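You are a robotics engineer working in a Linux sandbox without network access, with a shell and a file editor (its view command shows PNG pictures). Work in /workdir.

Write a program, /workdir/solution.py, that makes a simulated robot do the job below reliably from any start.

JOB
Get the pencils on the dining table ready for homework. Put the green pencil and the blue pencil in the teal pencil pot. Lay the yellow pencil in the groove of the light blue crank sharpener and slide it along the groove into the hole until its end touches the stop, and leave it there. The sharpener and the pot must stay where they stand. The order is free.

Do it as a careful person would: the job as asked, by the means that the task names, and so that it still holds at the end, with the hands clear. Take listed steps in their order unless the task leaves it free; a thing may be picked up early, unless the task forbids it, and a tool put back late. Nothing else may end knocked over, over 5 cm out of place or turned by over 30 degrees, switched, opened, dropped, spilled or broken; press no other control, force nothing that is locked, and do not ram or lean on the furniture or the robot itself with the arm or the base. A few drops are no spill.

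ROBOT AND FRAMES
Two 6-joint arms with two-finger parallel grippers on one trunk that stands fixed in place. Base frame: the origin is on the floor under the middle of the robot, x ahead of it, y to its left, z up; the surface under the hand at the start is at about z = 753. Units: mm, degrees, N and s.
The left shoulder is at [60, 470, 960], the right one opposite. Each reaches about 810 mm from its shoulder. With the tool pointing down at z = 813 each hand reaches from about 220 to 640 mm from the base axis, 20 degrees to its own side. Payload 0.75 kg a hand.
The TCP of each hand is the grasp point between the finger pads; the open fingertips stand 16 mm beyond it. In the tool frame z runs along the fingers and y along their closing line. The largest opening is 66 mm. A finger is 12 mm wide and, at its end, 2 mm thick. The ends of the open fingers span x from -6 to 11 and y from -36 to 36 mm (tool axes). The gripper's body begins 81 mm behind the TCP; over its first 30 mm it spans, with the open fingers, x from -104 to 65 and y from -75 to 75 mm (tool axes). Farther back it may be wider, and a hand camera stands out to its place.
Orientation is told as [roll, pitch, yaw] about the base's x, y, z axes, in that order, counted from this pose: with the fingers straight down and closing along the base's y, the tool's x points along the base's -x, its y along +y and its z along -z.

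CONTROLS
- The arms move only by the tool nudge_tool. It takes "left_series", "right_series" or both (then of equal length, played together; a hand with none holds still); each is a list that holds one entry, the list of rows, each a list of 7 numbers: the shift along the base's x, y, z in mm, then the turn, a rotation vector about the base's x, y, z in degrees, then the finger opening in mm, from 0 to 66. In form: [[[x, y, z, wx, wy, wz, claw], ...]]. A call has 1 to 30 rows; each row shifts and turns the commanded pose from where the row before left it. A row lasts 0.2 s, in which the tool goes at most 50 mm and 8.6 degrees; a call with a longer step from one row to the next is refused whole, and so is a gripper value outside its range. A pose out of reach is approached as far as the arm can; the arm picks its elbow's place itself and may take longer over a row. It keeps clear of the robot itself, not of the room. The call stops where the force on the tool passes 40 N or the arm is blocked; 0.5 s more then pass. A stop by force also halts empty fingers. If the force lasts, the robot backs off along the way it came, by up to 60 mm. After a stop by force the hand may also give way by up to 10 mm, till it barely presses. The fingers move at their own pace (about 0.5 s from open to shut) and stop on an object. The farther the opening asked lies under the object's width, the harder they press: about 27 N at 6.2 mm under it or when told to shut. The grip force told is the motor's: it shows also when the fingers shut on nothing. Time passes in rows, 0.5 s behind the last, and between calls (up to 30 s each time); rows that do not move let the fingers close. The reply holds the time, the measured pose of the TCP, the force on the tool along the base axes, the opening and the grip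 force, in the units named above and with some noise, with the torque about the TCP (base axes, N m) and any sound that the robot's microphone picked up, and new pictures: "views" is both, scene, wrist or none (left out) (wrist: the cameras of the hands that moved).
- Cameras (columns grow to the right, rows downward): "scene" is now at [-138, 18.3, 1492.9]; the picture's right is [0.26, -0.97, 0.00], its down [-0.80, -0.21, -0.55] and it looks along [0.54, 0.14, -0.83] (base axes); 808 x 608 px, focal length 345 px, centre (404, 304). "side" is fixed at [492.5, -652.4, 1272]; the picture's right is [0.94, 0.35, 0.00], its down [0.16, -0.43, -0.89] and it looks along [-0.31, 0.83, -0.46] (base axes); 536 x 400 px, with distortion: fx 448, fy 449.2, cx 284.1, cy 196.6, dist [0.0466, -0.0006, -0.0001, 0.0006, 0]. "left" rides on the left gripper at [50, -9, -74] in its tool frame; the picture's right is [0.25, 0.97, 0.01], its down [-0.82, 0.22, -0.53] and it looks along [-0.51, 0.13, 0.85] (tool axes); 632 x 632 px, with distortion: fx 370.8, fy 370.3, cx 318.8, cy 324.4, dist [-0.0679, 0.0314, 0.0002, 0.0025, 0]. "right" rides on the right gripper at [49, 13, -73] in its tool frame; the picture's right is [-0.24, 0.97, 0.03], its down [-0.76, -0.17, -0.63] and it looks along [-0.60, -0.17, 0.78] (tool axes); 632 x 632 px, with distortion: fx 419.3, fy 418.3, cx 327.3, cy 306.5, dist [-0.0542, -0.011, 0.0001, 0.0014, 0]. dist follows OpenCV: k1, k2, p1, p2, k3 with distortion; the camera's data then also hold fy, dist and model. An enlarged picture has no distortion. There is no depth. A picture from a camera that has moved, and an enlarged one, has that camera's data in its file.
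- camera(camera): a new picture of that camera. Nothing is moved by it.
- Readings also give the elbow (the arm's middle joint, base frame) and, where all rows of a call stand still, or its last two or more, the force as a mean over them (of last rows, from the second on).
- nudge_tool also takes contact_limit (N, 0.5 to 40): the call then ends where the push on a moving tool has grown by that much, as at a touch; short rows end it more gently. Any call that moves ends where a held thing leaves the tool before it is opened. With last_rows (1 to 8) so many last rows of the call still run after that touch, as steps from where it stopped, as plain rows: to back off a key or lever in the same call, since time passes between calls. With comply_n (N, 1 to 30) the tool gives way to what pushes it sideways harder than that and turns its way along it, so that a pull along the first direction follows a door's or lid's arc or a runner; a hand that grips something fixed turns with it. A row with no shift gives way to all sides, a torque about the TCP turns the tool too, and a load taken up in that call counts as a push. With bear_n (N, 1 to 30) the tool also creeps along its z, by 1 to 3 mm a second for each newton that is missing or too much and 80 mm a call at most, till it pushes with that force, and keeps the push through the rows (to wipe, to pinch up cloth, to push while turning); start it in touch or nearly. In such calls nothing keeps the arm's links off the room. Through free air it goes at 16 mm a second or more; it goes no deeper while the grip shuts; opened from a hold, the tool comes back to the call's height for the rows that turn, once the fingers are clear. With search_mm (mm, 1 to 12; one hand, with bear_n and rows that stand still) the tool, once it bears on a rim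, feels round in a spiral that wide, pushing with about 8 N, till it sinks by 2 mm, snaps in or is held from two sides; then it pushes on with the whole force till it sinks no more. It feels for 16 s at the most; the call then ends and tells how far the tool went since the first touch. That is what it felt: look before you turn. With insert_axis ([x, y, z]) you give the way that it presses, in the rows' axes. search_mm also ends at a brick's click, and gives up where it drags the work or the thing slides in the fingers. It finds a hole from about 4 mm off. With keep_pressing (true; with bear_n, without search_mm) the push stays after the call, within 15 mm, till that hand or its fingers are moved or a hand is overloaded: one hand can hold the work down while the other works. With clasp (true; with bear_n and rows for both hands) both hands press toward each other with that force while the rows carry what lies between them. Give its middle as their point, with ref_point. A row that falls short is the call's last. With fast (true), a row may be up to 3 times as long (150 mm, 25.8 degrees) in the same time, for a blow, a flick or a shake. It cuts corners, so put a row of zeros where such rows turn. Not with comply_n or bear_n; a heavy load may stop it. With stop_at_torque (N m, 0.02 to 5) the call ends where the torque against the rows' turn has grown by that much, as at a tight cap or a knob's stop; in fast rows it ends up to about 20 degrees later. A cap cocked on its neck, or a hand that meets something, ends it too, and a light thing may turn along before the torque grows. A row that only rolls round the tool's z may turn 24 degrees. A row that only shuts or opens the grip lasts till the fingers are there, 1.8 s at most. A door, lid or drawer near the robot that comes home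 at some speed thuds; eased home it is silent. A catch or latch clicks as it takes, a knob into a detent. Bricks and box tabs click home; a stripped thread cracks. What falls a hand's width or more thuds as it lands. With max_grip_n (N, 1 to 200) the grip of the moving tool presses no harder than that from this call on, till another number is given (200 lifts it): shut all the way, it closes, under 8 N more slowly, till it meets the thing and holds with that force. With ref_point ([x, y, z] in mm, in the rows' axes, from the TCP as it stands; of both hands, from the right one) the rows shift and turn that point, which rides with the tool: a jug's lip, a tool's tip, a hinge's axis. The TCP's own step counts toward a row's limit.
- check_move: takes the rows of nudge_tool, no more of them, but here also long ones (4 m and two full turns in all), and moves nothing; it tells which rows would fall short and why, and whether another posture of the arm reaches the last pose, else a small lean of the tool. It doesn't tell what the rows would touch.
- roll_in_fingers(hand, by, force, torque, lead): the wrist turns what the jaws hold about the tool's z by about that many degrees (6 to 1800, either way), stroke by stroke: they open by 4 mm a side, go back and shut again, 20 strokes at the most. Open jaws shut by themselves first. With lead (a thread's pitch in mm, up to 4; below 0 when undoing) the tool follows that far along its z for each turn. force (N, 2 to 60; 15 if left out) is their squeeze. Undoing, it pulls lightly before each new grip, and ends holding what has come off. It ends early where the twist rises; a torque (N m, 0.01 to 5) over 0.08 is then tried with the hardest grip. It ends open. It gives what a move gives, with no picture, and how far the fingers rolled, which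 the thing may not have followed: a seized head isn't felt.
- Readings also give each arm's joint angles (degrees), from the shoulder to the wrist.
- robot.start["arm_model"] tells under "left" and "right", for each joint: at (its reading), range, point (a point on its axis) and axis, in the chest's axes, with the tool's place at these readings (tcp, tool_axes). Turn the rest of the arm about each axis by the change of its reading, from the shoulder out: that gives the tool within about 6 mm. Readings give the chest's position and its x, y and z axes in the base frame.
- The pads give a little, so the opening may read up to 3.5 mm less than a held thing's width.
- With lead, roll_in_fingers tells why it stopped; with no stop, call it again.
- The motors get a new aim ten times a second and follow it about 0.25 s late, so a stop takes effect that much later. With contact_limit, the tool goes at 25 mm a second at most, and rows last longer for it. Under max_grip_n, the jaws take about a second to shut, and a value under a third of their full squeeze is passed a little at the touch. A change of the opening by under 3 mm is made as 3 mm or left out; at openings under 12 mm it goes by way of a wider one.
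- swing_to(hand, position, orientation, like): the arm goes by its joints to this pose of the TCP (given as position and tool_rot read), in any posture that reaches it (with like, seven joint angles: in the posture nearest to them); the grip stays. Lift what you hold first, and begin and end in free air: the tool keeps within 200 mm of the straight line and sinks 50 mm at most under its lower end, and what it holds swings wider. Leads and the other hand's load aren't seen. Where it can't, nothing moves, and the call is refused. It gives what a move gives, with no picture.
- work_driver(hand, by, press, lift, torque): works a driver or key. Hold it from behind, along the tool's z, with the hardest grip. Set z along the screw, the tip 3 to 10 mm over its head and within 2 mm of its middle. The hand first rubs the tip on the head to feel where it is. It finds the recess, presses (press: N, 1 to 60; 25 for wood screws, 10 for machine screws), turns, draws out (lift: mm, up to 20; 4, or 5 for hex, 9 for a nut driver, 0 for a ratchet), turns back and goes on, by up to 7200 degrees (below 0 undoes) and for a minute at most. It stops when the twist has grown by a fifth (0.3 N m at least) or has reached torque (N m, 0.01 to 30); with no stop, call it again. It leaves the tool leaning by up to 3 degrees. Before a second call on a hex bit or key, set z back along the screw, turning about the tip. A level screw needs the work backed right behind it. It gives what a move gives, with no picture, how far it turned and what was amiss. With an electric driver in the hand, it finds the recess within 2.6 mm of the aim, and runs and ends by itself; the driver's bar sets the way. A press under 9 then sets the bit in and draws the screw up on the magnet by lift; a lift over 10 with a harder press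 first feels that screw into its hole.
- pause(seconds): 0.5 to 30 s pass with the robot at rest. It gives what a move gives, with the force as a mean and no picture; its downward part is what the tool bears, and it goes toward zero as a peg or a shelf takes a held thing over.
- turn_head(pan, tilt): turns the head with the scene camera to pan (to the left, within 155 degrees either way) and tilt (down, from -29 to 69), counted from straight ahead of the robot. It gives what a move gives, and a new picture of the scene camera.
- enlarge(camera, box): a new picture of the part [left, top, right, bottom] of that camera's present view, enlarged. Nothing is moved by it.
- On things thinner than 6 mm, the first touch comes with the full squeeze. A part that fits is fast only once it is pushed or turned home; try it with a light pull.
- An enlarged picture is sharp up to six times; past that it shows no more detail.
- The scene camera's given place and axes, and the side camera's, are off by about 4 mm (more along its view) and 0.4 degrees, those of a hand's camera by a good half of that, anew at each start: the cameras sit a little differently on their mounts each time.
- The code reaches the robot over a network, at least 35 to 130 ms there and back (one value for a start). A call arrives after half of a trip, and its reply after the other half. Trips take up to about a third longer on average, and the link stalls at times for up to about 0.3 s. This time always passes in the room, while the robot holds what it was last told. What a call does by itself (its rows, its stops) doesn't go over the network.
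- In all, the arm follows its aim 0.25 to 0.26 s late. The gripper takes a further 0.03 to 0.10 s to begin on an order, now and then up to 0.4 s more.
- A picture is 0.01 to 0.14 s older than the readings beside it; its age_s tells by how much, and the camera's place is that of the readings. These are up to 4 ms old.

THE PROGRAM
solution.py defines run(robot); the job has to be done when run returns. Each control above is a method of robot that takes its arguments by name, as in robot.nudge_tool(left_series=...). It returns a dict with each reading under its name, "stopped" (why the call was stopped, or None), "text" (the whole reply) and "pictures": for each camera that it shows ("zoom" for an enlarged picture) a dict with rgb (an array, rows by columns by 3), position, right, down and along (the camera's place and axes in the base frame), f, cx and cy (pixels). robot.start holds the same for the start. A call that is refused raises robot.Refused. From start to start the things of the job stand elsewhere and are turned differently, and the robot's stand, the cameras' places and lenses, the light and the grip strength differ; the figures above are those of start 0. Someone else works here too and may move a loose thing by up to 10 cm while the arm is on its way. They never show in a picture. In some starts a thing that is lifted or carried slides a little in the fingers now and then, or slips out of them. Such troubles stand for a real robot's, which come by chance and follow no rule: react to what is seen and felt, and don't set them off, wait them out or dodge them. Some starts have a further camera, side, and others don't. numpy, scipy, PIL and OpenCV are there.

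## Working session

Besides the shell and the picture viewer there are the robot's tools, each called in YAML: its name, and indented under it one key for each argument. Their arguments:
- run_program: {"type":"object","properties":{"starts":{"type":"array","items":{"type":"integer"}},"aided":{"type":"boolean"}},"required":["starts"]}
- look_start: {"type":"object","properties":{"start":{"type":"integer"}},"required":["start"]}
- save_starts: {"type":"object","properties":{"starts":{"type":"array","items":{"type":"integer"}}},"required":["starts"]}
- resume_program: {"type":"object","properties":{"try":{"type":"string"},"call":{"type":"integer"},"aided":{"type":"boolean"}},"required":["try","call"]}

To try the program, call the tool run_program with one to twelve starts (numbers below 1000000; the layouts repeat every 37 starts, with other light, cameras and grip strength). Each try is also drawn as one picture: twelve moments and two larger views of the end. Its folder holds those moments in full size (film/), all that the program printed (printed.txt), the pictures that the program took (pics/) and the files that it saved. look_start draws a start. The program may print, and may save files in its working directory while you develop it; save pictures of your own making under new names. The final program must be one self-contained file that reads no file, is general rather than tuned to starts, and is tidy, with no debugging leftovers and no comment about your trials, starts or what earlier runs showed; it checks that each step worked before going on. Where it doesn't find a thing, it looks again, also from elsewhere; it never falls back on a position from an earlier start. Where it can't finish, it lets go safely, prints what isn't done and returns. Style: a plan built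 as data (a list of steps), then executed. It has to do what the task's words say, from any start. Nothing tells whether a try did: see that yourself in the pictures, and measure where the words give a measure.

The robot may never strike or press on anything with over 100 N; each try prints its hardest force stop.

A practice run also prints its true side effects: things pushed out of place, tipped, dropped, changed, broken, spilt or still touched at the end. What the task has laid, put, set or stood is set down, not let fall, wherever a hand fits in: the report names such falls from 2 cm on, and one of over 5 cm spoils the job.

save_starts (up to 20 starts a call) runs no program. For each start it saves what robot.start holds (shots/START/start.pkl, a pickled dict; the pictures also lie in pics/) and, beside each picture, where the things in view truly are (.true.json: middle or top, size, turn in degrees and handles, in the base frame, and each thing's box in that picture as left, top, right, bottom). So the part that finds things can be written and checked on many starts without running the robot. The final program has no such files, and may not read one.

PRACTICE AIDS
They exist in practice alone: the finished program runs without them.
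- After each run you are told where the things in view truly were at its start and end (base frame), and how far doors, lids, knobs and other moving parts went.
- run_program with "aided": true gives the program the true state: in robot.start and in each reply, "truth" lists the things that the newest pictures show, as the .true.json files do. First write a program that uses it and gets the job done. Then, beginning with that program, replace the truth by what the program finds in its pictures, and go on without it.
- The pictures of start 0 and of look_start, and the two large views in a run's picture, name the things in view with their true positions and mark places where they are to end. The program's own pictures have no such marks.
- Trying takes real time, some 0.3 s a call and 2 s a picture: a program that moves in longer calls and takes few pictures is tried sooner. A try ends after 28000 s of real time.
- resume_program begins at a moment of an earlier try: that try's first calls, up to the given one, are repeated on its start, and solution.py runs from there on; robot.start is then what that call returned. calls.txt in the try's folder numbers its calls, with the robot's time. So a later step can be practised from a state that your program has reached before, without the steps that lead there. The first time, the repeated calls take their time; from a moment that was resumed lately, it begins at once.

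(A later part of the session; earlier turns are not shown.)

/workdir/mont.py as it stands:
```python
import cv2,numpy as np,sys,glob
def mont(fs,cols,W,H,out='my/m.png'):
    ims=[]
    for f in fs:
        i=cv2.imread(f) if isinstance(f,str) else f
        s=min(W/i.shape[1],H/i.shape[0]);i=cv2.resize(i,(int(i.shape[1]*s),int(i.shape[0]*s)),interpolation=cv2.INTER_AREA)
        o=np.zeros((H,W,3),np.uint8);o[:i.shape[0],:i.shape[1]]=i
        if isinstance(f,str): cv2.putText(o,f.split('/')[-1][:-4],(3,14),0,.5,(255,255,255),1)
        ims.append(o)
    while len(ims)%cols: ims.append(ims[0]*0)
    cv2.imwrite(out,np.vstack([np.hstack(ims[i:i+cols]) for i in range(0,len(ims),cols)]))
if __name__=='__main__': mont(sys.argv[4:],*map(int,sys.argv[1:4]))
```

```bash
cd /workdir && cat t44.py; python3 t44.py 032; for s in 58 61 80 63; do echo $s; ls runs/032_start$s/pics/*.png | sed 's/.*\///; s/.png//' | tr '\n' ' '; echo; done
```

```text
import glob,sys,cv2
from mont import mont
ims=[]
for d in sorted(sum((glob.glob('runs/'+p+'*') for p in sys.argv[1:]),[])):
    fs=sorted(glob.glob(d+'/pics/*_zoom.png'),key=lambda f:int(f.split('/')[-1].split('_')[0]))[-2:]
    for f in fs:
        im=cv2.imread(f);h,w=im.shape[:2];im=im[:,max((w-h)//2,0):(w+h)//2].copy()
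        cv2.putText(im,d.split('start')[1],(8,50),0,1.8,(255,255,255),3);ims.append(im)
mont(ims,6,280,280)
58
000_left 000_right 000_scene 000_side 003_scene 004_zoom 005_zoom 006_zoom 007_zoom 008_zoom 009_zoom 013_left 014_zoom 017_left 023_zoom 024_zoom 025_zoom 026_zoom 027_zoom 029_zoom 032_right 033_zoom 035_right 038_right 040_right 046_right 053_zoom 054_zoom 055_zoom 056_zoom 057_zoom 058_zoom 062_left 063_zoom 066_left 068_left 071_left 076_left 078_left 079_zoom 083_left 084_zoom 086_left 087_zoom 097_zoom 098_zoom 099_zoom 100_zoom 102_zoom 104_right 106_zoom 108_right 110_right 113_right 117_right 120_right 121_zoom 125_right 126_zoom 128_right 129_zoom 139_zoom 140_zoom 141_zoom 142_zoom 144_left 146_zoom 148_left 150_left 152_left 158_left 164_zoom 165_zoom 166_zoom 167_zoom 169_left 170_zoom 173_left 175_left 177_left 183_left 185_left 186_zoom 190_left 191_zoom 193_left 194_zoom 203_zoom 204_zoom 205_zoom 208_left 212_left 214_left 216_left 218_left 220_left 222_left 224_left 227_left 229_left 231_left 233_left 235_left 237_left 239_left 244_zoom 245_zoom 246_zoom 
61
000_left 000_right 000_scene 000_side 003_scene 004_zoom 005_zoom 006_zoom 007_zoom 008_zoom 009_zoom 012_left 013_zoom 015_left 018_left 021_left 028_left 031_left 032_zoom 035_left 036_zoom 038_left 039_zoom 053_zoom 054_zoom 055_zoom 056_zoom 057_zoom 061_left 065_left 067_left 070_left 072_left 075_left 077_left 080_left 082_left 084_left 087_left 089_left 092_left 094_left 096_left 099_left 101_left 103_left 108_zoom 109_zoom 110_zoom 111_zoom 112_zoom 115_right 116_zoom 118_right 119_right 124_zoom 125_zoom 126_zoom 127_zoom 128_zoom 131_left 132_zoom 135_left 137_left 139_left 145_left 147_left 148_zoom 152_left 153_zoom 155_left 156_zoom 164_zoom 165_zoom 166_zoom 168_zoom 170_right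 171_zoom 174_right 176_right 178_right 184_right 186_right 187_zoom 191_right 192_zoom 194_right 195_zoom 204_zoom 205_zoom 206_zoom 
80
000_left 000_right 000_scene 000_side 003_scene 004_zoom 005_zoom 006_zoom 007_zoom 008_zoom 009_zoom 012_right 013_zoom 016_right 017_right 022_zoom 023_zoom 024_zoom 025_zoom 026_zoom 027_zoom 031_left 032_zoom 035_left 037_left 040_left 045_left 047_left 048_zoom 052_left 053_zoom 055_left 056_zoom 067_zoom 068_zoom 069_zoom 070_zoom 071_zoom 075_left 076_zoom 079_left 081_left 084_left 092_left 094_left 096_zoom 098_left 099_zoom 102_left 103_zoom 114_zoom 115_zoom 116_zoom 117_zoom 121_left 124_left 127_left 129_left 131_left 133_left 136_left 138_left 140_left 142_left 144_left 147_left 149_left 151_left 153_left 158_zoom 159_zoom 160_zoom 161_zoom 164_right 165_zoom 167_right 169_right 172_right 178_right 180_right 181_zoom 184_right 185_zoom 187_right 188_zoom 196_zoom 197_zoom 198_zoom 199_zoom 201_right 202_zoom 204_right 207_right 209_right 216_right 218_right 220_zoom 223_right 224_zoom 226_right 227_zoom 236_zoom 237_zoom 238_zoom 
63
000_left 000_right 000_scene 000_side 003_scene 004_zoom 005_zoom 006_zoom 007_zoom 008_zoom 009_zoom 012_left 013_zoom 015_left 018_left 021_left 027_left 029_left 031_zoom 034_left 035_zoom 037_left 038_zoom 049_zoom 050_zoom 051_zoom 052_zoom 053_zoom 056_right 057_zoom 059_right 062_right 065_right 070_right 072_right 073_zoom 077_right 078_zoom 080_right 081_zoom 090_zoom 091_zoom 092_zoom 093_zoom 096_left 097_zoom 099_left 102_left 104_left 111_left 113_left 114_zoom 118_left 119_zoom 122_left 123_zoom 125_left 126_zoom 137_zoom 138_zoom 139_zoom 143_left 146_left 148_left 151_left 153_left 155_left 157_left 159_left 162_left 164_left 166_left 168_left 170_left 172_left 177_zoom 178_zoom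 179_zoom 
```

View /workdir/my/m.png

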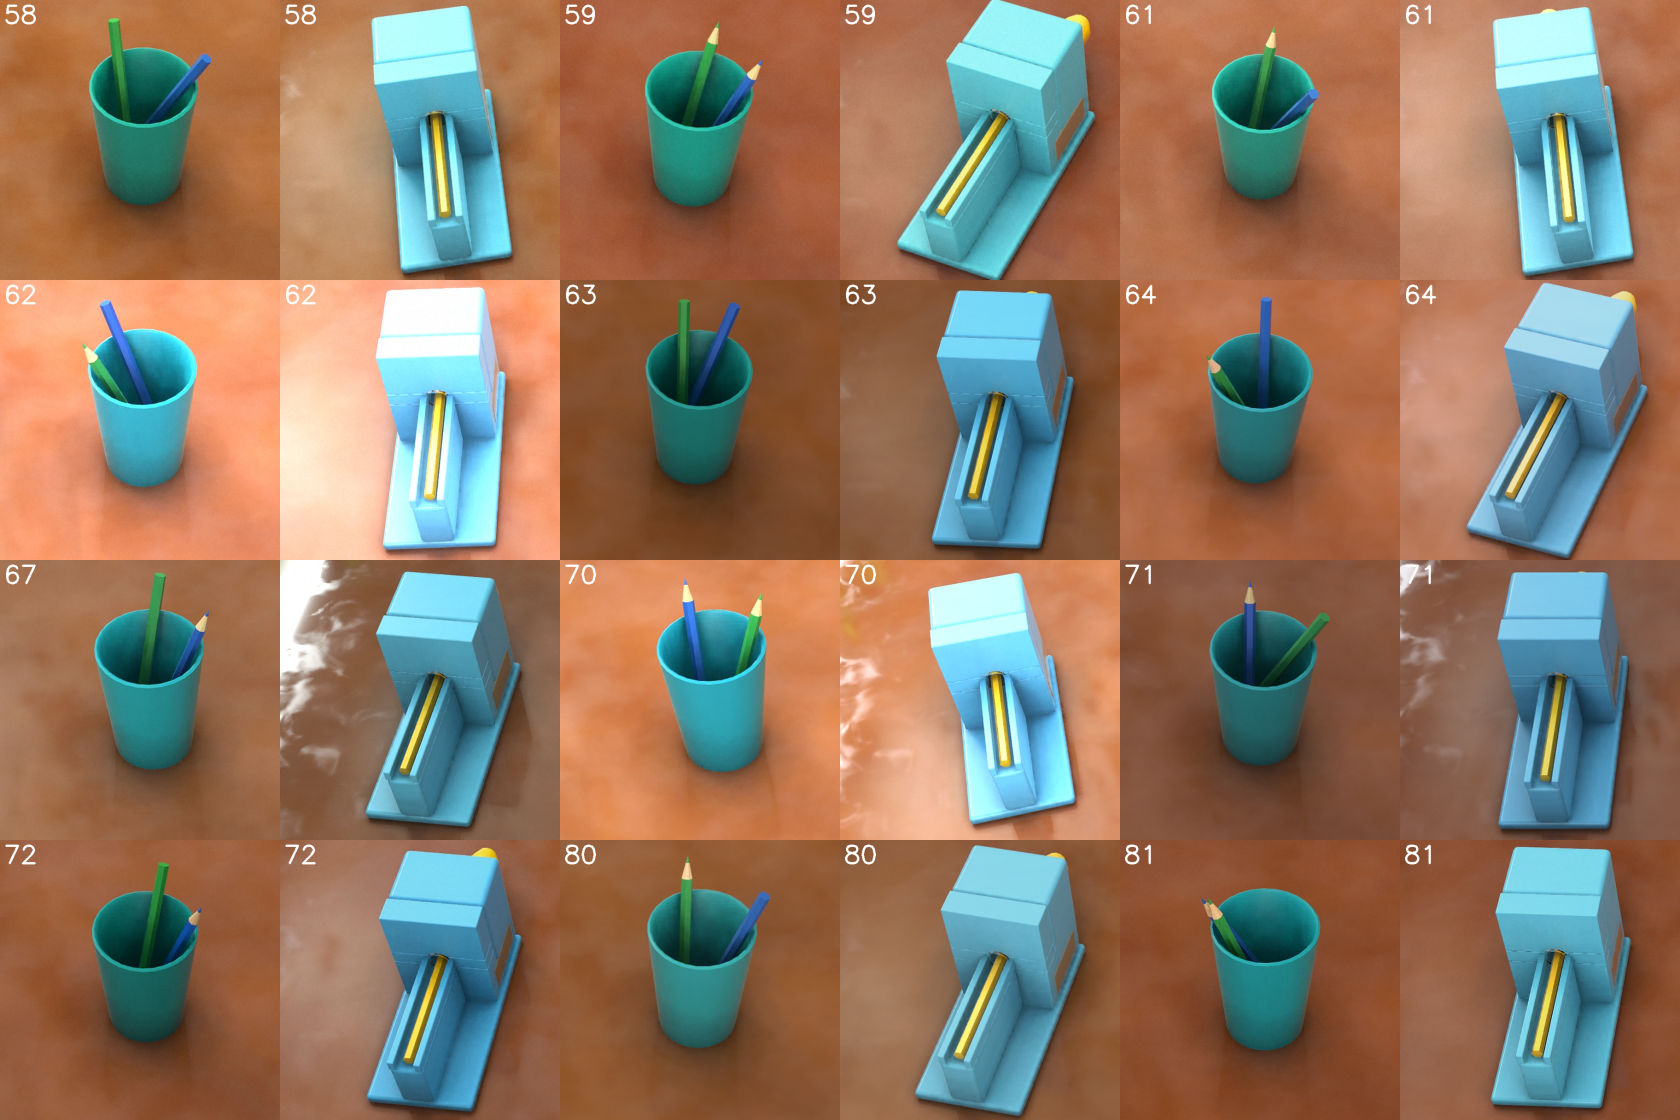

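```bash
cd /workdir && cat > pv.py <<'E'
import sys,cv2
from mont import mont
ims=[];cols=int(sys.argv[1]);size=int(sys.argv[2])
import glob
for a in sys.argv[3:]:
    if '_' in a: d='runs/'+a;continue
    im=cv2.imread(glob.glob(d+'/pics/%03d_*.png'%int(a))[0]);cv2.putText(im,d.split('start')[1]+':'+a,(8,40),0,1.3,(255,255,255),3);ims.append(im)
mont(ims,cols,size,size*5//6)
E
python3 pv.py 5 370 032_start58 33 46 53 158 164 032_start61 116 118 124 032_start80 13 22 032_start63 4 49 57 72 90
```

```text
(no output)
```

View /workdir/my/m.png

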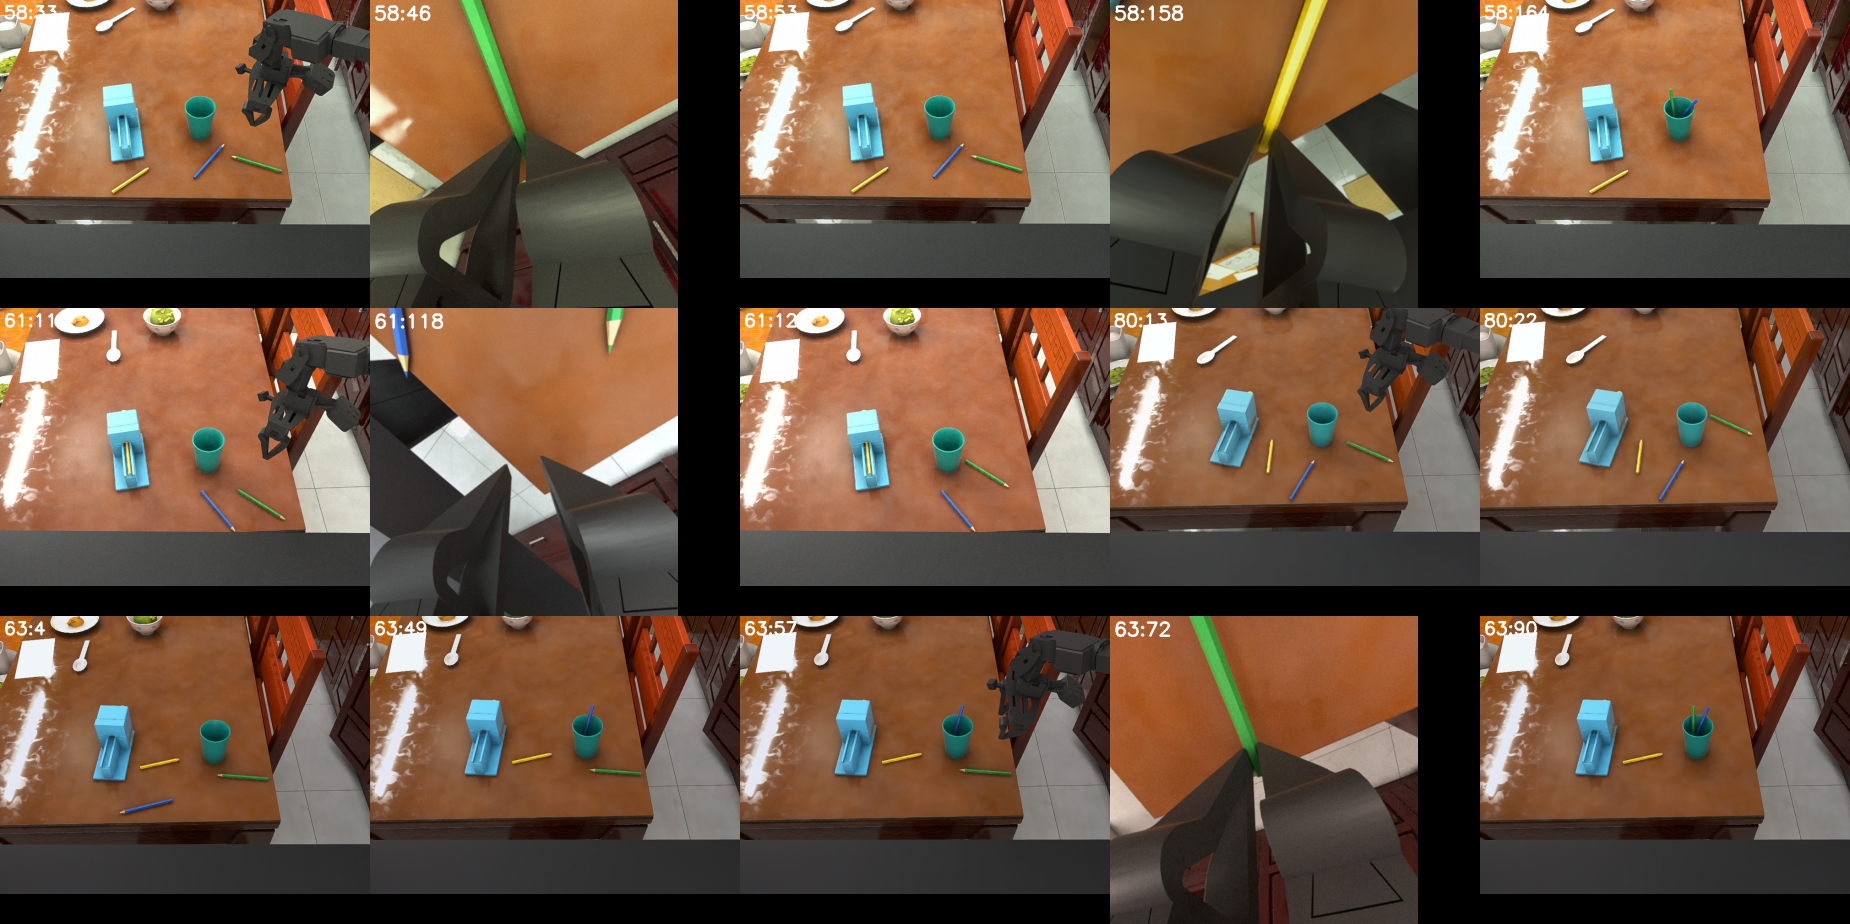

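run_program:
  starts: [1001,2003,3017,4242,5555,60606,71234,88888,123456,314159,777777,999001]

```text
start 1001: the program ran to its end; ended at 240 s after 159 calls; force stops 0; side effects: none; picture: runs/033_start1001/film.png
truly, at the start (base frame, mm): coloured pencil middle [388.0, -180.0, 754.0], turned -174.0 degrees; pencil pot middle [433.0, -20.0, 798.0], turned 35.0 degrees; coloured pencil middle [289.0, -10.0, 754.0], turned 82.0 degrees; pencil middle [302.0, 125.0, 754.0], turned -8.0 degrees; sharpener bore top [439.0, 143.0, 800.0], turned -73.0 degrees; crank pencil sharpener middle [459.0, 150.0, 800.0], turned -73.0 degrees; sharpener crank middle [560.0, 181.0, 790.0], turned to -0.0 degrees (shut 0.0, open 360.0)
truly, at the end (base frame, mm): coloured pencil middle [425.0, -8.0, 815.0], turned 85.0 degrees; pencil pot middle [434.0, -20.0, 798.0], turned 35.0 degrees; coloured pencil middle [446.0, -19.0, 814.0], turned -16.0 degrees; pencil middle [438.0, 142.0, 804.0], turned 17.0 degrees; sharpener bore top [440.0, 144.0, 800.0], turned -73.0 degrees
truly, parts that move: sharpener crank turns from 0 (shut) to 360 (open) degrees: -0 at the start, -0 to -0 on the way, 0 at the end
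put the blue pencil in the pot
put the green pencil in the pot
lay the yellow pencil in the groove
slide the yellow pencil to the stop
All done.

start 2003: the program ran to its end; ended at 400 s after 255 calls; force stops 0; side effects: none; picture: runs/033_start2003/film.png
truly, at the start (base frame, mm): coloured pencil middle [442.0, -235.0, 758.0], turned -104.0 degrees; pencil pot middle [533.0, -146.0, 802.0], turned -90.0 degrees; coloured pencil middle [339.0, -213.0, 758.0], turned 90.0 degrees; pencil middle [400.0, 10.0, 758.0], turned -115.0 degrees; sharpener bore top [525.0, 42.0, 804.0], turned -106.0 degrees; crank pencil sharpener middle [546.0, 36.0, 804.0], turned -106.0 degrees; sharpener crank middle [648.0, 7.0, 795.0], turned to -0.0 degrees (shut 0.0, open 360.0)
truly, at the end (base frame, mm): coloured pencil middle [530.0, -133.0, 818.0], turned 67.0 degrees; pencil pot middle [533.0, -146.0, 802.0], turned -90.0 degrees; coloured pencil middle [546.0, -159.0, 821.0], turned -27.0 degrees; pencil middle [526.0, 42.0, 808.0], turned -16.0 degrees; sharpener bore top [528.0, 41.0, 804.0], turned -106.0 degrees
truly, parts that move: sharpener crank turns from 0 (shut) to 360 (open) degrees: -0 at the start, -0 to -0 on the way, 0 at the end
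put the blue pencil in the pot
  the fingers missed the blue pencil
put the green pencil in the pot
  the fingers missed the green pencil
put the blue pencil in the pot
put the green pencil in the pot
  the fingers missed the green pencil
lay the yellow pencil in the groove
slide the yellow pencil to the stop
put the green pencil in the pot
  the right arm was stopped: stopped in row 4 (right hand): the held thing left the tool; the commanded pose is now the measured one
put the green pencil in the pot
All done.

start 3017: the program ran to its end; ended at 318 s after 197 calls; force stops 0; side effects: none; picture: runs/033_start3017/film.png
truly, at the start (base frame, mm): coloured pencil middle [558.0, -138.0, 755.0], turned -79.0 degrees; pencil pot middle [488.0, 18.0, 799.0], turned -72.0 degrees; coloured pencil middle [406.0, -105.0, 755.0], turned -82.0 degrees; pencil middle [398.0, 144.0, 755.0], turned 160.0 degrees; sharpener bore top [517.0, 198.0, 802.0], turned -86.0 degrees; crank pencil sharpener middle [538.0, 200.0, 802.0], turned -86.0 degrees; sharpener crank middle [643.0, 208.0, 792.0], turned to -0.0 degrees (shut 0.0, open 360.0)
truly, at the end (base frame, mm): coloured pencil middle [500.0, 21.0, 815.0], turned 41.0 degrees; pencil pot middle [488.0, 19.0, 799.0], turned -72.0 degrees; coloured pencil middle [483.0, 35.0, 818.0], turned 87.0 degrees; pencil middle [516.0, 196.0, 805.0], turned 4.0 degrees; sharpener bore top [518.0, 198.0, 802.0], turned -85.0 degrees
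truly, parts that move: sharpener crank turns from 0 (shut) to 360 (open) degrees: -0 at the start, -0 to -0 on the way, 0 at the end
put the blue pencil in the pot
lay the yellow pencil in the groove
slide the yellow pencil to the stop
put the green pencil in the pot
put the green pencil in the pot
All done.

start 4242: the program ran to its end; ended at 242 s after 156 calls; force stops 0; side effects: none; picture: runs/033_start4242/film.png
truly, at the start (base frame, mm): coloured pencil middle [284.0, -148.0, 751.0], turned -127.0 degrees; pencil pot middle [403.0, -25.0, 795.0], turned -82.0 degrees; coloured pencil middle [267.0, -48.0, 751.0], turned -144.0 degrees; pencil middle [282.0, 53.0, 751.0], turned 57.0 degrees; sharpener bore top [386.0, 165.0, 797.0], turned -78.0 degrees; crank pencil sharpener middle [407.0, 170.0, 797.0], turned -78.0 degrees; sharpener crank middle [510.0, 191.0, 788.0], turned to -0.0 degrees (shut 0.0, open 360.0)
truly, at the end (base frame, mm): coloured pencil middle [414.0, -34.0, 812.0], turned -3.0 degrees; pencil pot middle [403.0, -25.0, 795.0], turned -82.0 degrees; coloured pencil middle [401.0, -9.0, 813.0], turned -70.0 degrees; pencil middle [386.0, 164.0, 801.0], turned 12.0 degrees; sharpener bore top [388.0, 166.0, 797.0], turned -78.0 degrees; crank pencil sharpener middle [409.0, 170.0, 797.0], turned -78.0 degrees
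truly, parts that move: sharpener crank turns from 0 (shut) to 360 (open) degrees: -0 at the start, -0 to -0 on the way, 0 at the end
lay the yellow pencil in the groove
slide the yellow pencil to the stop
put the blue pencil in the pot
put the green pencil in the pot
All done.

start 5555: the program ran to its end; ended at 358 s after 222 calls; force stops 0; side effects: none; picture: runs/033_start5555/film.png
truly, at the start (base frame, mm): coloured pencil middle [442.0, -235.0, 758.0], turned -104.0 degrees; pencil pot middle [533.0, -146.0, 802.0], turned -90.0 degrees; coloured pencil middle [339.0, -213.0, 758.0], turned 90.0 degrees; pencil middle [400.0, 10.0, 758.0], turned -115.0 degrees; sharpener bore top [525.0, 42.0, 804.0], turned -106.0 degrees; crank pencil sharpener middle [546.0, 36.0, 804.0], turned -106.0 degrees
truly, at the end (base frame, mm): coloured pencil middle [541.0, -162.0, 820.0], turned -14.0 degrees; pencil pot middle [532.0, -147.0, 802.0], turned -90.0 degrees; coloured pencil middle [529.0, -128.0, 821.0], turned 63.0 degrees; pencil middle [524.0, 40.0, 808.0], turned -16.0 degrees; sharpener bore top [527.0, 42.0, 804.0], turned -106.0 degrees
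truly, parts that move: sharpener crank turns from 0 (shut) to 360 (open) degrees: -0 at the start, -0 to -0 on the way, -0 at the end
put the blue pencil in the pot
put the green pencil in the pot
  the green pencil is not where it was
lay the yellow pencil in the groove
slide the yellow pencil to the stop
put the green pencil in the pot
put the green pencil in the pot
  the right arm was stopped: stopped in row 6 (right hand): the held thing left the tool; the commanded pose is now the measured one
put the green pencil in the pot
All done.

start 60606: the program ran to its end; ended at 342 s after 193 calls; force stops 0; side effects: none; picture: runs/033_start60606/film.png
truly, at the start (base frame, mm): coloured pencil middle [411.0, -106.0, 756.0], turned 126.0 degrees; pencil pot middle [402.0, 11.0, 800.0], turned -25.0 degrees; coloured pencil middle [336.0, -84.0, 756.0], turned -106.0 degrees; pencil middle [415.0, 116.0, 756.0], turned -53.0 degrees; sharpener bore top [422.0, 210.0, 803.0], turned -101.0 degrees; crank pencil sharpener middle [443.0, 206.0, 803.0], turned -101.0 degrees; sharpener crank middle [546.0, 186.0, 793.0], turned to -0.0 degrees (shut 0.0, open 360.0)
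truly, at the end (base frame, mm): coloured pencil middle [416.0, 3.0, 818.0], turned 13.0 degrees; pencil pot middle [402.0, 11.0, 800.0], turned -25.0 degrees; coloured pencil middle [397.0, 28.0, 819.0], turned 107.0 degrees; pencil middle [421.0, 210.0, 806.0], turned -11.0 degrees; sharpener bore top [423.0, 210.0, 803.0], turned -101.0 degrees; crank pencil sharpener middle [444.0, 206.0, 803.0], turned -101.0 degrees
truly, parts that move: sharpener crank turns from 0 (shut) to 360 (open) degrees: -0 at the start, -0 to -0 on the way, 0 at the end
put the blue pencil in the pot
put the green pencil in the pot
put the green pencil in the pot
lay the yellow pencil in the groove
slide the yellow pencil to the stop
All done.

start 71234: the program ran to its end; ended at 358 s after 218 calls; force stops 0; side effects: none; picture: runs/033_start71234/film.png
truly, at the start (base frame, mm): coloured pencil middle [357.0, -92.0, 757.0], turned -93.0 degrees; pencil pot middle [506.0, -14.0, 801.0], turned -170.0 degrees; coloured pencil middle [421.0, -52.0, 757.0], turned -68.0 degrees; pencil middle [465.0, 90.0, 757.0], turned 38.0 degrees; sharpener bore top [475.0, 215.0, 804.0], turned -101.0 degrees; crank pencil sharpener middle [496.0, 211.0, 804.0], turned -101.0 degrees; sharpener crank middle [600.0, 192.0, 794.0], turned to -0.0 degrees (shut 0.0, open 360.0)
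truly, at the end (base frame, mm): coloured pencil middle [521.0, -8.0, 819.0], turned 4.0 degrees; pencil pot middle [507.0, -14.0, 801.0], turned -170.0 degrees; coloured pencil middle [519.0, -24.0, 819.0], turned 3.0 degrees; pencil middle [474.0, 216.0, 807.0], turned -11.0 degrees; sharpener bore top [476.0, 215.0, 804.0], turned -101.0 degrees
truly, parts that move: sharpener crank turns from 0 (shut) to 360 (open) degrees: -0 at the start, -0 to -0 on the way, 0 at the end
put the green pencil in the pot
  the green pencil is not where it was
put the blue pencil in the pot
put the green pencil in the pot
lay the yellow pencil in the groove
  the left arm was stopped: stopped in row 10 (left hand): the held thing left the tool; the commanded pose is now the measured one
lay the yellow pencil in the groove
lay the yellow pencil in the groove
slide the yellow pencil to the stop
All done.

start 88888: the program ran to its end; ended at 265 s after 160 calls; force stops 0; side effects: none; picture: runs/033_start88888/film.png
truly, at the start (base frame, mm): coloured pencil middle [432.0, -37.0, 751.0], turned -3.0 degrees; pencil pot middle [486.0, -157.0, 795.0], turned -15.0 degrees; coloured pencil middle [349.0, -8.0, 751.0], turned 5.0 degrees; pencil middle [370.0, 65.0, 751.0], turned 7.0 degrees; sharpener bore top [454.0, 138.0, 797.0], turned -97.0 degrees; crank pencil sharpener middle [476.0, 135.0, 797.0], turned -97.0 degrees; sharpener crank middle [580.0, 123.0, 788.0], turned to -0.0 degrees (shut 0.0, open 360.0)
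truly, at the end (base frame, mm): coloured pencil middle [502.0, -157.0, 812.0], turned 141.0 degrees; pencil pot middle [486.0, -158.0, 795.0], turned -15.0 degrees; coloured pencil middle [493.0, -171.0, 813.0], turned 142.0 degrees; pencil middle [453.0, 136.0, 801.0], turned -7.0 degrees; sharpener bore top [455.0, 138.0, 797.0], turned -97.0 degrees
truly, parts that move: sharpener crank turns from 0 (shut) to 360 (open) degrees: -0 at the start, -0 to -0 on the way, 0 at the end
put the green pencil in the pot
put the blue pencil in the pot
lay the yellow pencil in the groove
slide the yellow pencil to the stop
All done.

start 123456: the program ran to its end; ended at 282 s after 167 calls; force stops 0; side effects: none; picture: runs/033_start123456/film.png
truly, at the start (base frame, mm): coloured pencil middle [284.0, -148.0, 751.0], turned -127.0 degrees; pencil pot middle [403.0, -25.0, 795.0], turned -82.0 degrees; coloured pencil middle [267.0, -48.0, 751.0], turned -144.0 degrees; pencil middle [282.0, 53.0, 751.0], turned 57.0 degrees; sharpener bore top [386.0, 165.0, 797.0], turned -78.0 degrees; crank pencil sharpener middle [407.0, 170.0, 797.0], turned -78.0 degrees; sharpener crank middle [510.0, 191.0, 788.0], turned to -0.0 degrees (shut 0.0, open 360.0)
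truly, at the end (base frame, mm): coloured pencil middle [412.0, -30.0, 811.0], turned -7.0 degrees; pencil pot middle [403.0, -25.0, 795.0], turned -82.0 degrees; coloured pencil middle [399.0, -10.0, 813.0], turned -62.0 degrees; pencil middle [386.0, 164.0, 801.0], turned 12.0 degrees; sharpener bore top [387.0, 166.0, 797.0], turned -78.0 degrees; crank pencil sharpener middle [409.0, 170.0, 797.0], turned -78.0 degrees
truly, parts that move: sharpener crank turns from 0 (shut) to 360 (open) degrees: -0 at the start, -0 to -0 on the way, 0 at the end
lay the yellow pencil in the groove
  the yellow pencil is not where it was
put the blue pencil in the pot
put the green pencil in the pot
lay the yellow pencil in the groove
slide the yellow pencil to the stop
All done.

start 314159: the program ran to its end; ended at 245 s after 151 calls; force stops 0; side effects: none; picture: runs/033_start314159/film.png
truly, at the start (base frame, mm): coloured pencil middle [403.0, -157.0, 747.0], turned -73.0 degrees; pencil pot middle [417.0, -35.0, 791.0], turned 100.0 degrees; coloured pencil middle [304.0, -114.0, 747.0], turned -97.0 degrees; pencil middle [429.0, 107.0, 747.0], turned 24.0 degrees; sharpener bore top [397.0, 202.0, 794.0], turned -86.0 degrees; crank pencil sharpener middle [419.0, 203.0, 794.0], turned -86.0 degrees; sharpener crank middle [524.0, 210.0, 784.0], turned to -0.0 degrees (shut 0.0, open 360.0)
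truly, at the end (base frame, mm): coloured pencil middle [431.0, -32.0, 810.0], turned 173.0 degrees; pencil pot middle [415.0, -36.0, 791.0], turned 100.0 degrees; coloured pencil middle [427.0, -48.0, 809.0], turned -3.0 degrees; pencil middle [396.0, 200.0, 797.0], turned 3.0 degrees; sharpener bore top [398.0, 202.0, 794.0], turned -86.0 degrees; crank pencil sharpener middle [420.0, 203.0, 794.0], turned -86.0 degrees
truly, parts that move: sharpener crank turns from 0 (shut) to 360 (open) degrees: -0 at the start, -0 to -0 on the way, 0 at the end
put the blue pencil in the pot
lay the yellow pencil in the groove
slide the yellow pencil to the stop
put the green pencil in the pot
All done.

start 777777: the program ran to its end; ended at 340 s after 191 calls; force stops 0; side effects: none; picture: runs/033_start777777/film.png
truly, at the start (base frame, mm): coloured pencil middle [411.0, -106.0, 756.0], turned 126.0 degrees; pencil pot middle [402.0, 11.0, 800.0], turned -25.0 degrees; coloured pencil middle [336.0, -84.0, 756.0], turned -106.0 degrees; pencil middle [415.0, 116.0, 756.0], turned -53.0 degrees; sharpener bore top [422.0, 210.0, 803.0], turned -101.0 degrees; crank pencil sharpener middle [443.0, 206.0, 803.0], turned -101.0 degrees; sharpener crank middle [546.0, 186.0, 793.0], turned to -0.0 degrees (shut 0.0, open 360.0)
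truly, at the end (base frame, mm): coloured pencil middle [412.0, 4.0, 817.0], turned 0.0 degrees; pencil pot middle [402.0, 11.0, 800.0], turned -24.0 degrees; coloured pencil middle [397.0, 29.0, 819.0], turned 105.0 degrees; pencil middle [421.0, 211.0, 806.0], turned -11.0 degrees; sharpener bore top [423.0, 210.0, 803.0], turned -101.0 degrees; crank pencil sharpener middle [444.0, 206.0, 803.0], turned -101.0 degrees
truly, parts that move: sharpener crank turns from 0 (shut) to 360 (open) degrees: -0 at the start, -0 to -0 on the way, -0 at the end
put the blue pencil in the pot
put the green pencil in the pot
put the green pencil in the pot
lay the yellow pencil in the groove
slide the yellow pencil to the stop
All done.

start 999001: the program ran to its end; ended at 302 s after 195 calls; force stops 0; side effects: none; picture: runs/033_start999001/film.png
truly, at the start (base frame, mm): coloured pencil middle [430.0, -181.0, 744.0], turned -90.0 degrees; pencil pot middle [499.0, -79.0, 788.0], turned -85.0 degrees; coloured pencil middle [383.0, -141.0, 744.0], turned -67.0 degrees; pencil middle [469.0, -16.0, 744.0], turned 168.0 degrees; sharpener bore top [466.0, 137.0, 790.0], turned -101.0 degrees; crank pencil sharpener middle [487.0, 133.0, 790.0], turned -101.0 degrees; sharpener crank middle [591.0, 114.0, 781.0], turned to -0.0 degrees (shut 0.0, open 360.0)
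truly, at the end (base frame, mm): coloured pencil middle [509.0, -89.0, 805.0], turned -8.0 degrees; pencil pot middle [500.0, -79.0, 788.0], turned -85.0 degrees; coloured pencil middle [515.0, -76.0, 806.0], turned 168.0 degrees; pencil middle [466.0, 136.0, 794.0], turned -10.0 degrees; sharpener bore top [468.0, 137.0, 790.0], turned -101.0 degrees
truly, parts that move: sharpener crank turns from 0 (shut) to 360 (open) degrees: -0 at the start, -0 to -0 on the way, 0 at the end
put the green pencil in the pot
put the blue pencil in the pot
  the blue pencil is not where it was
put the blue pencil in the pot
lay the yellow pencil in the groove
lay the yellow pencil in the groove
slide the yellow pencil to the stop
All done.
```

```bash
cd /workdir && sed -n 1,45p solution.py && cat src/b_arm.py && grep -n -i -E "truth|open\(|pickle|imwrite|start [0-9]|trial|earlier run|debug|TODO" solution.py
```

```text
"""Stand the green and blue pencils in the pot and slide the yellow one into the sharpener.

Every picture is matched against models of the things and of the fingers.  One filter turns
these matches into the places of the things and the errors of the arms and cameras.  Grasps
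and paths are chosen against that estimate.  The job itself is the list in build_plan().
Units are mm and degrees.
"""
import functools
import itertools
from collections import namedtuple

import cv2
import numpy as np
from scipy.optimize import least_squares
from scipy.spatial.transform import Rotation

SIDES = ("left", "right")
AHEAD, LEFT, UP = np.eye(3)
FINGERS_DOWN = np.diag([-1.0, 1.0, -1.0])
WIDE_OPEN, LET_GO, SHUT = 66.0, 20.0, 0.0


class Trouble(Exception):
    """An action did not have the result that it should have."""


# ---------------------------------------------------------------------------- geometry

def norm(v):
    return np.linalg.norm(v, axis=-1)


def unit(v):
    return v / np.maximum(norm(v), 1e-12)[..., None]


def dot(a, b):
    return (a * b).sum(-1)


def rot(vector):
    return Rotation.from_rotvec(np.array(vector, float), degrees=True).as_matrix()


def turned(axis, angles):
# ---------------------------------------------------------------------------- arms

class Kinematics:
    """A waist, a shoulder, an elbow and a ball wrist, taken from the robot's arm model."""

    def __init__(self, model, chest):
        real = [i for i, axis in enumerate(model["axis"]) if any(axis)]
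        self.limits = np.array(model["range"])[real]
        self.at = np.array(model["at"])[real]
        self.points = np.array(model["point"])[real] + chest
        self.axes = unit(np.array(model["axis"])[real])
        self.tool = Pose(np.add(model["tcp"], chest), rot(rotvec(np.transpose(model["tool_axes"]))))
        for joint in (5, 4, 3):
            straighten = self._motion(joint, -self.at[joint])
            self.tool, self.at[joint] = straighten @ self.tool, 0
            self.points[joint:] = straighten.out(self.points[joint:])
            self.axes[joint:] = self.axes[joint:] @ straighten.R.T
        self.shoulder, elbow, wrist = self.points[[1, 2, 4]]
        self.upper, self.fore = norm(elbow - self.shoulder), norm(wrist - elbow)
        self.wrist_in_tool = self.tool.into(wrist)
        self.zero = self.at[:3] - self._arm_angles(wrist, 1.0)

    def _motion(self, joint, angle):
        turn = turned(self.axes[joint], angle)
        return Pose(self.points[joint] - turn @ self.points[joint], turn)

    def _arm_angles(self, wrist, least_bend):
        """Waist, shoulder and elbow bend; a wrist out of reach is drawn in at its height."""
        a, b, v = self.upper, self.fore, wrist - self.shoulder
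        longest = np.sqrt(a * a + b * b + 2 * a * b * np.cos(np.radians(least_bend)))
        span = np.clip(norm(v), 50, longest)
        rise = np.arcsin(np.clip(v[..., 2] / span, -1, 1))
        rise = rise + np.arccos((a * a + span ** 2 - b * b) / (2 * a * span))
        bend = np.arccos((span ** 2 - a * a - b * b) / (2 * a * b))
        return np.stack([yaw_of(v) * np.sign(self.axes[0, 2]), -np.degrees(rise), np.degrees(bend)], -1)

    def pose(self, q):
        pose = self.tool
        for joint in reversed(range(6)):
            pose = self._motion(joint, q[..., joint] - self.at[joint]) @ pose
        return pose

    def joints(self, pose, least_bend=24.0):
        arm = self.zero + self._arm_angles(pose.out(self.wrist_in_tool), least_bend)
        rest = pose.R @ self.tool.R.T
        for i in range(3):
            rest = turned(self.axes[i], self.at[i] - arm[..., i]) @ rest
        roll, pitch = self.axes[3], self.axes[4]
        basis = np.stack([roll, pitch, np.cross(roll, pitch)], -1)
        m = basis.T @ rest @ basis
        wrist = [np.arctan2(m[..., 1, 0], -m[..., 2, 0]), np.arccos(np.clip(m[..., 0, 0], -1, 1)),
                 np.arctan2(m[..., 0, 1], m[..., 0, 2]) * np.sign(roll @ self.axes[5])]
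        return np.concatenate([arm, np.degrees(np.stack(wrist, -1))], -1)

    def strain(self, q):
        """Cost of a working posture: endless near a joint limit, full stretch or a straight wrist."""
        spare = np.minimum(q - self.limits[:, 0], self.limits[:, 1] - q).min(-1)
        margins = np.stack([(spare - 7) / 12, (q[..., 2] - self.zero[2] - 33) / 22,
                            (q[..., 4] - 20) / 20, (115 - np.abs(q[..., 3])) / 40])
        return np.where(margins.min(0) < 0, np.inf, 3 * (np.maximum(1 - margins, 0) ** 2).sum(0))


class Arm:
    """Drives one arm by its readings.

    Friction lets each joint rest anywhere in a band round its command, so the command leads each
    joint by that band's edge.  The shoulder needs more lead to lift the farther the arm reaches.
    """

    LEAD_FORTH = np.array([0.15, -0.2, 0.05, 0.05, 0.05, 0.1])
    LEAD_BACK = np.array([-0.15, 0, -0.65, -0.2, -0.3, -0.1])
    LEAD_BACK_PER_MM = np.array([0, -1 / 180, 0, 0, 0, 0])
    NO_MOVE = np.array([0.1, 0.3, 0.3, 0.3, 0.3, 0.3])

    def __init__(self, robot, side):
        self.robot, self.side = robot, side
        self.kin = Kinematics(robot.start["arm_model"][side], np.array(robot.start["chest position"]))
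        self._read(robot.start)
        self.aim, self.opening = self.reading, min(self.width, WIDE_OPEN)

    def _read(self, reply):
        turn = Rotation.from_euler("xyz", reply[self.side + "_tool_rot"], degrees=True)
        self.reading = Pose(reply[self.side + "_position"], turn.as_matrix() @ FINGERS_DOWN)
        self.q = self.kin.joints(self.reading, 1.0)
        self.width = reply[self.side + "_width"]

    def _check(self, reply):
        self._read(reply)
        if reply["stopped"]:
            self.aim = self.reading
            raise Trouble(f"the {self.side} arm was stopped: {reply['stopped']}")
        return reply

    def _lead(self):
        return self.kin.joints(self.aim, 1.0) - self.q

    def _band(self, q):
        reach = norm((self.kin.pose(q).out(self.kin.wrist_in_tool) - self.kin.shoulder)[:2])
        return self.LEAD_BACK + self.LEAD_BACK_PER_MM * reach, self.LEAD_FORTH

    def _send(self, poses, rest, **options):
        """Take the commanded pose through the poses, a row for each, and then hold it for some rows."""
        steps = []
        for a, b in zip([self.aim, *poses], poses):
            step = np.r_[b.p - a.p, rotvec(b.R @ a.R.T)]
            parts = int(max(norm(step[:3]) / 48, norm(step[3:]) / 8)) + 1
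            steps += [step / parts] * parts
        rows = [np.r_[step, self.opening].round(4).tolist() for step in steps + [np.zeros(6)] * rest]
        for first in range(0, len(rows), 30):
            part = rows[first:first + 30]
            reply = self._check(self.robot.nudge_tool(**{self.side + "_series": [part]}, **options))
            for row in part:
                self.aim = Pose(self.aim.p + row[:3], rot(row[3:6]) @ self.aim.R)
        return reply

    def swing_to(self, pose):
        """Go to a pose in free air, which also makes the commanded pose known."""
        turn = Rotation.from_matrix(pose.R @ FINGERS_DOWN).as_euler("xyz", degrees=True)
        posture = np.insert(self.kin.joints(pose), 2, 0)
        self._check(self.robot.swing_to(hand=self.side, position=pose.p.tolist(), orientation=turn.tolist(),
                                        like=posture.tolist()))
        self.aim = pose

    def follow(self, waypoints, step):
        """Go through joint waypoints at up to step mm a row, easing in and out."""
        fine = subdivided([self.q, *waypoints], 8)
        poses = self.kin.pose(fine)
        turns = norm(rotvec(poses.R[1:] @ np.swapaxes(poses.R[:-1], 1, 2)))
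        rows = np.maximum(norm(np.diff(poses.p, axis=0)) / step, turns / min(6.0, step / 2))
        rows = np.r_[0, np.cumsum(rows + 1e-6)]
        count = int(np.ceil(rows[-1])) + 2
        speed = np.minimum(np.minimum(np.arange(1, count + 1), np.arange(count, 0, -1)), 3)
        passed, way, lead, commands = self.q, np.zeros(6), self._lead(), []
        for row in np.cumsum(speed) / speed.sum() * rows[-1]:
            q, soon = np.array([np.interp([row, row + 1], rows, joint) for joint in fine.T]).T
            moves = np.abs(soon - passed) > self.NO_MOVE
            way, passed = np.where(moves, np.sign(soon - passed), way), np.where(moves, soon, passed)
            commands.append(self.kin.pose(q + np.select([way < 0, way > 0], self._band(q), lead)))
        self._send(commands, rest=1)

    def inch(self, q):
        """A short, slow move.  A joint that turns round first takes up most of its band."""
        (back, forth), lead = self._band(q), self._lead()
        spare = 0.1 * (forth - back)
        lead = np.where(q > self.q, np.maximum(lead, forth - spare), np.minimum(lead, back + 2 * spare))
        count = int(norm(self.kin.pose(q).p - self.reading.p) / 3) + 2
        self._send([self.kin.pose(between + lead) for between in np.linspace(self.q, q, count)], rest=1)

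    def holds_pencil(self):
        return 2.5 < self.width < 9

    def set_fingers(self, opening):
        self.opening = opening
        self._send([], rest=5)

    def picture(self):
        return Picture(self._send([], rest=1, views="wrist")["pictures"][self.side])
```

```bash
cd /workdir && for s in 2003 5555 71234; do echo $s; ls runs/033_start$s/pics/*.png | sed 's/.*\///; s/.png//; s/_zoom/z/; s/_left/L/; s/_right/R/' | tr '\n' ' '; echo; done; sed -n 1,50p runs/033_start2003/calls.txt | tr '\n' ';' | sed 's/nudge_tool/n/g'; python3 t44.py 033; cp my/m.png my/ends.png; cat tc.sh; cat tr.py | head -30
```

```text
2003
000L 000R 000_scene 000_side 003_scene 004z 005z 006z 007z 008z 009z 012R 013z 015R 018R 021R 030z 031z 032z 033z 034z 035z 038R 039z 041R 044R 046R 057z 058z 059z 060z 061z 062z 065R 066z 068R 071R 074R 080R 082R 084z 088R 089z 091R 092z 102z 103z 104z 105z 107z 109R 111z 113R 115R 118R 128z 129z 130z 131z 132z 134L 136z 138L 140L 143L 147L 149L 150z 154L 155z 157L 158z 161L 162z 164L 165z 167L 168z 178z 179z 180z 181z 185L 189L 191L 193L 195L 197L 199L 202L 204L 206L 208L 210L 212L 215L 217L 219L 221L 223L 225L 230z 231z 232z 233z 235R 236z 238R 241R 243R 248R 254z 255z 256z 257z 259R 260z 262R 264R 267R 271R 273R 274z 278R 279z 281R 282z 291z 292z 293z 
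5555
000L 000R 000_scene 000_side 003_scene 004z 005z 006z 007z 008z 009z 012R 013z 015R 018R 021R 029R 032R 033z 036R 037z 039R 040z 051z 052z 053z 054z 055z 058R 059z 061R 067z 068z 069z 070z 071z 074L 075z 077L 080L 083L 087L 090L 091z 095L 097z 099L 100z 102L 103z 106L 107z 118z 119z 120z 121z 125L 128L 131L 133L 135L 137L 140L 142L 144L 146L 148L 151L 153L 155L 160z 161z 162z 163z 166R 167z 169R 171R 174R 178R 180R 181z 184R 185z 187R 188z 196z 197z 198z 199z 201R 202z 204R 207R 209R 213R 219z 220z 221z 222z 224R 225z 227R 229R 232R 236R 238R 239z 242R 243z 245R 246z 255z 256z 257z 
71234
000L 000R 000_scene 000_side 003_scene 004z 005z 006z 007z 008z 009z 012R 013z 015R 021z 022z 023z 024z 025z 026z 029R 030z 032R 035R 037R 042R 045R 046z 050R 051z 053R 054z 066z 067z 068z 069z 070z 073R 074z 076R 079R 081R 086R 089R 090z 094R 095z 097R 098z 108z 109z 110z 111z 114L 115z 117L 119L 122L 130L 132L 133z 141z 142z 143z 144z 146L 147z 150L 152L 154L 160L 162L 163z 165L 166z 169L 170z 179z 180z 181z 182z 185L 186z 188L 190L 192L 197L 199L 200z 202L 203z 205L 207z 216z 217z 218z 221L 225L 227L 229L 231L 233L 235L 237L 240L 242L 244L 246L 251z 252z 253z 
1 2.6 s swing_to;2 4.0 s swing_to;3 5.3 s turn_head;4 5.5 s enlarge;5 5.9 s enlarge;6 6.3 s enlarge;7 7.2 s enlarge;8 7.6 s enlarge;9 8.0 s enlarge;10 13.8 s n;11 14.6 s n;12 16.1 s enlarge;13 18.3 s n;14 19.3 s n;15 22.0 s n;16 22.8 s n;17 25.0 s n;18 25.8 s n;19 27.6 s n;20 29.0 s n;21 30.8 s n;22 32.5 s n;23 36.9 s n;24 37.7 s swing_to;25 37.8 s enlarge;26 38.1 s enlarge;27 38.4 s enlarge;28 39.3 s enlarge;29 39.7 s enlarge;30 40.1 s enlarge;31 46.5 s n;32 47.3 s n;33 47.8 s enlarge;34 50.2 s n;35 51.0 s n;36 53.8 s n;37 54.6 s n;38 56.8 s n;39 57.6 s n;40 59.4 s n;41 60.8 s n;42 62.2 s n;43 63.9 s n;44 65.7 s n;45 71.7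 s n;46 72.5 s swing_to;47 72.6 s enlarge;48 72.9 s enlarge;49 73.2 s enlarge;50 74.1 s enlarge;#!/bin/bash
# compact trace: tc.sh RUN from to
awk -v a=$2 -v b=$3 '$1>=a && $1<=b' runs/$1/trace.txt | grep -v "${4:-see scene}" | sed 's/ see left//; s/ see right//; s/ w [0-9.]*//' | awk '/inch/{printf "%s ", $0; next}1' | tr -s ' '
# truth changes over a run: python3 tr.py RUN
import pickle,sys,numpy as np
log,_=pickle.load(open('runs/'+sys.argv[1]+'/log.pkl','rb'));last={}
names=sys.argv[2].split(',') if len(sys.argv)>2 else ['pencil pot','crank pencil sharpener']
lo,hi=(int(sys.argv[3]),int(sys.argv[4])) if len(sys.argv)>3 else (0,1e9)
for i,(n,kw,r) in enumerate(log):
    if not lo<=i<=hi: continue
    for t in r.get('truth') or []:
        if t['name'] in names:
            v=(t['name'][:8],tuple(t['centre']),t['yaw'],tuple(t['foot_top_z']))
            if v not in last: print(i,*v);last[v]=1
```

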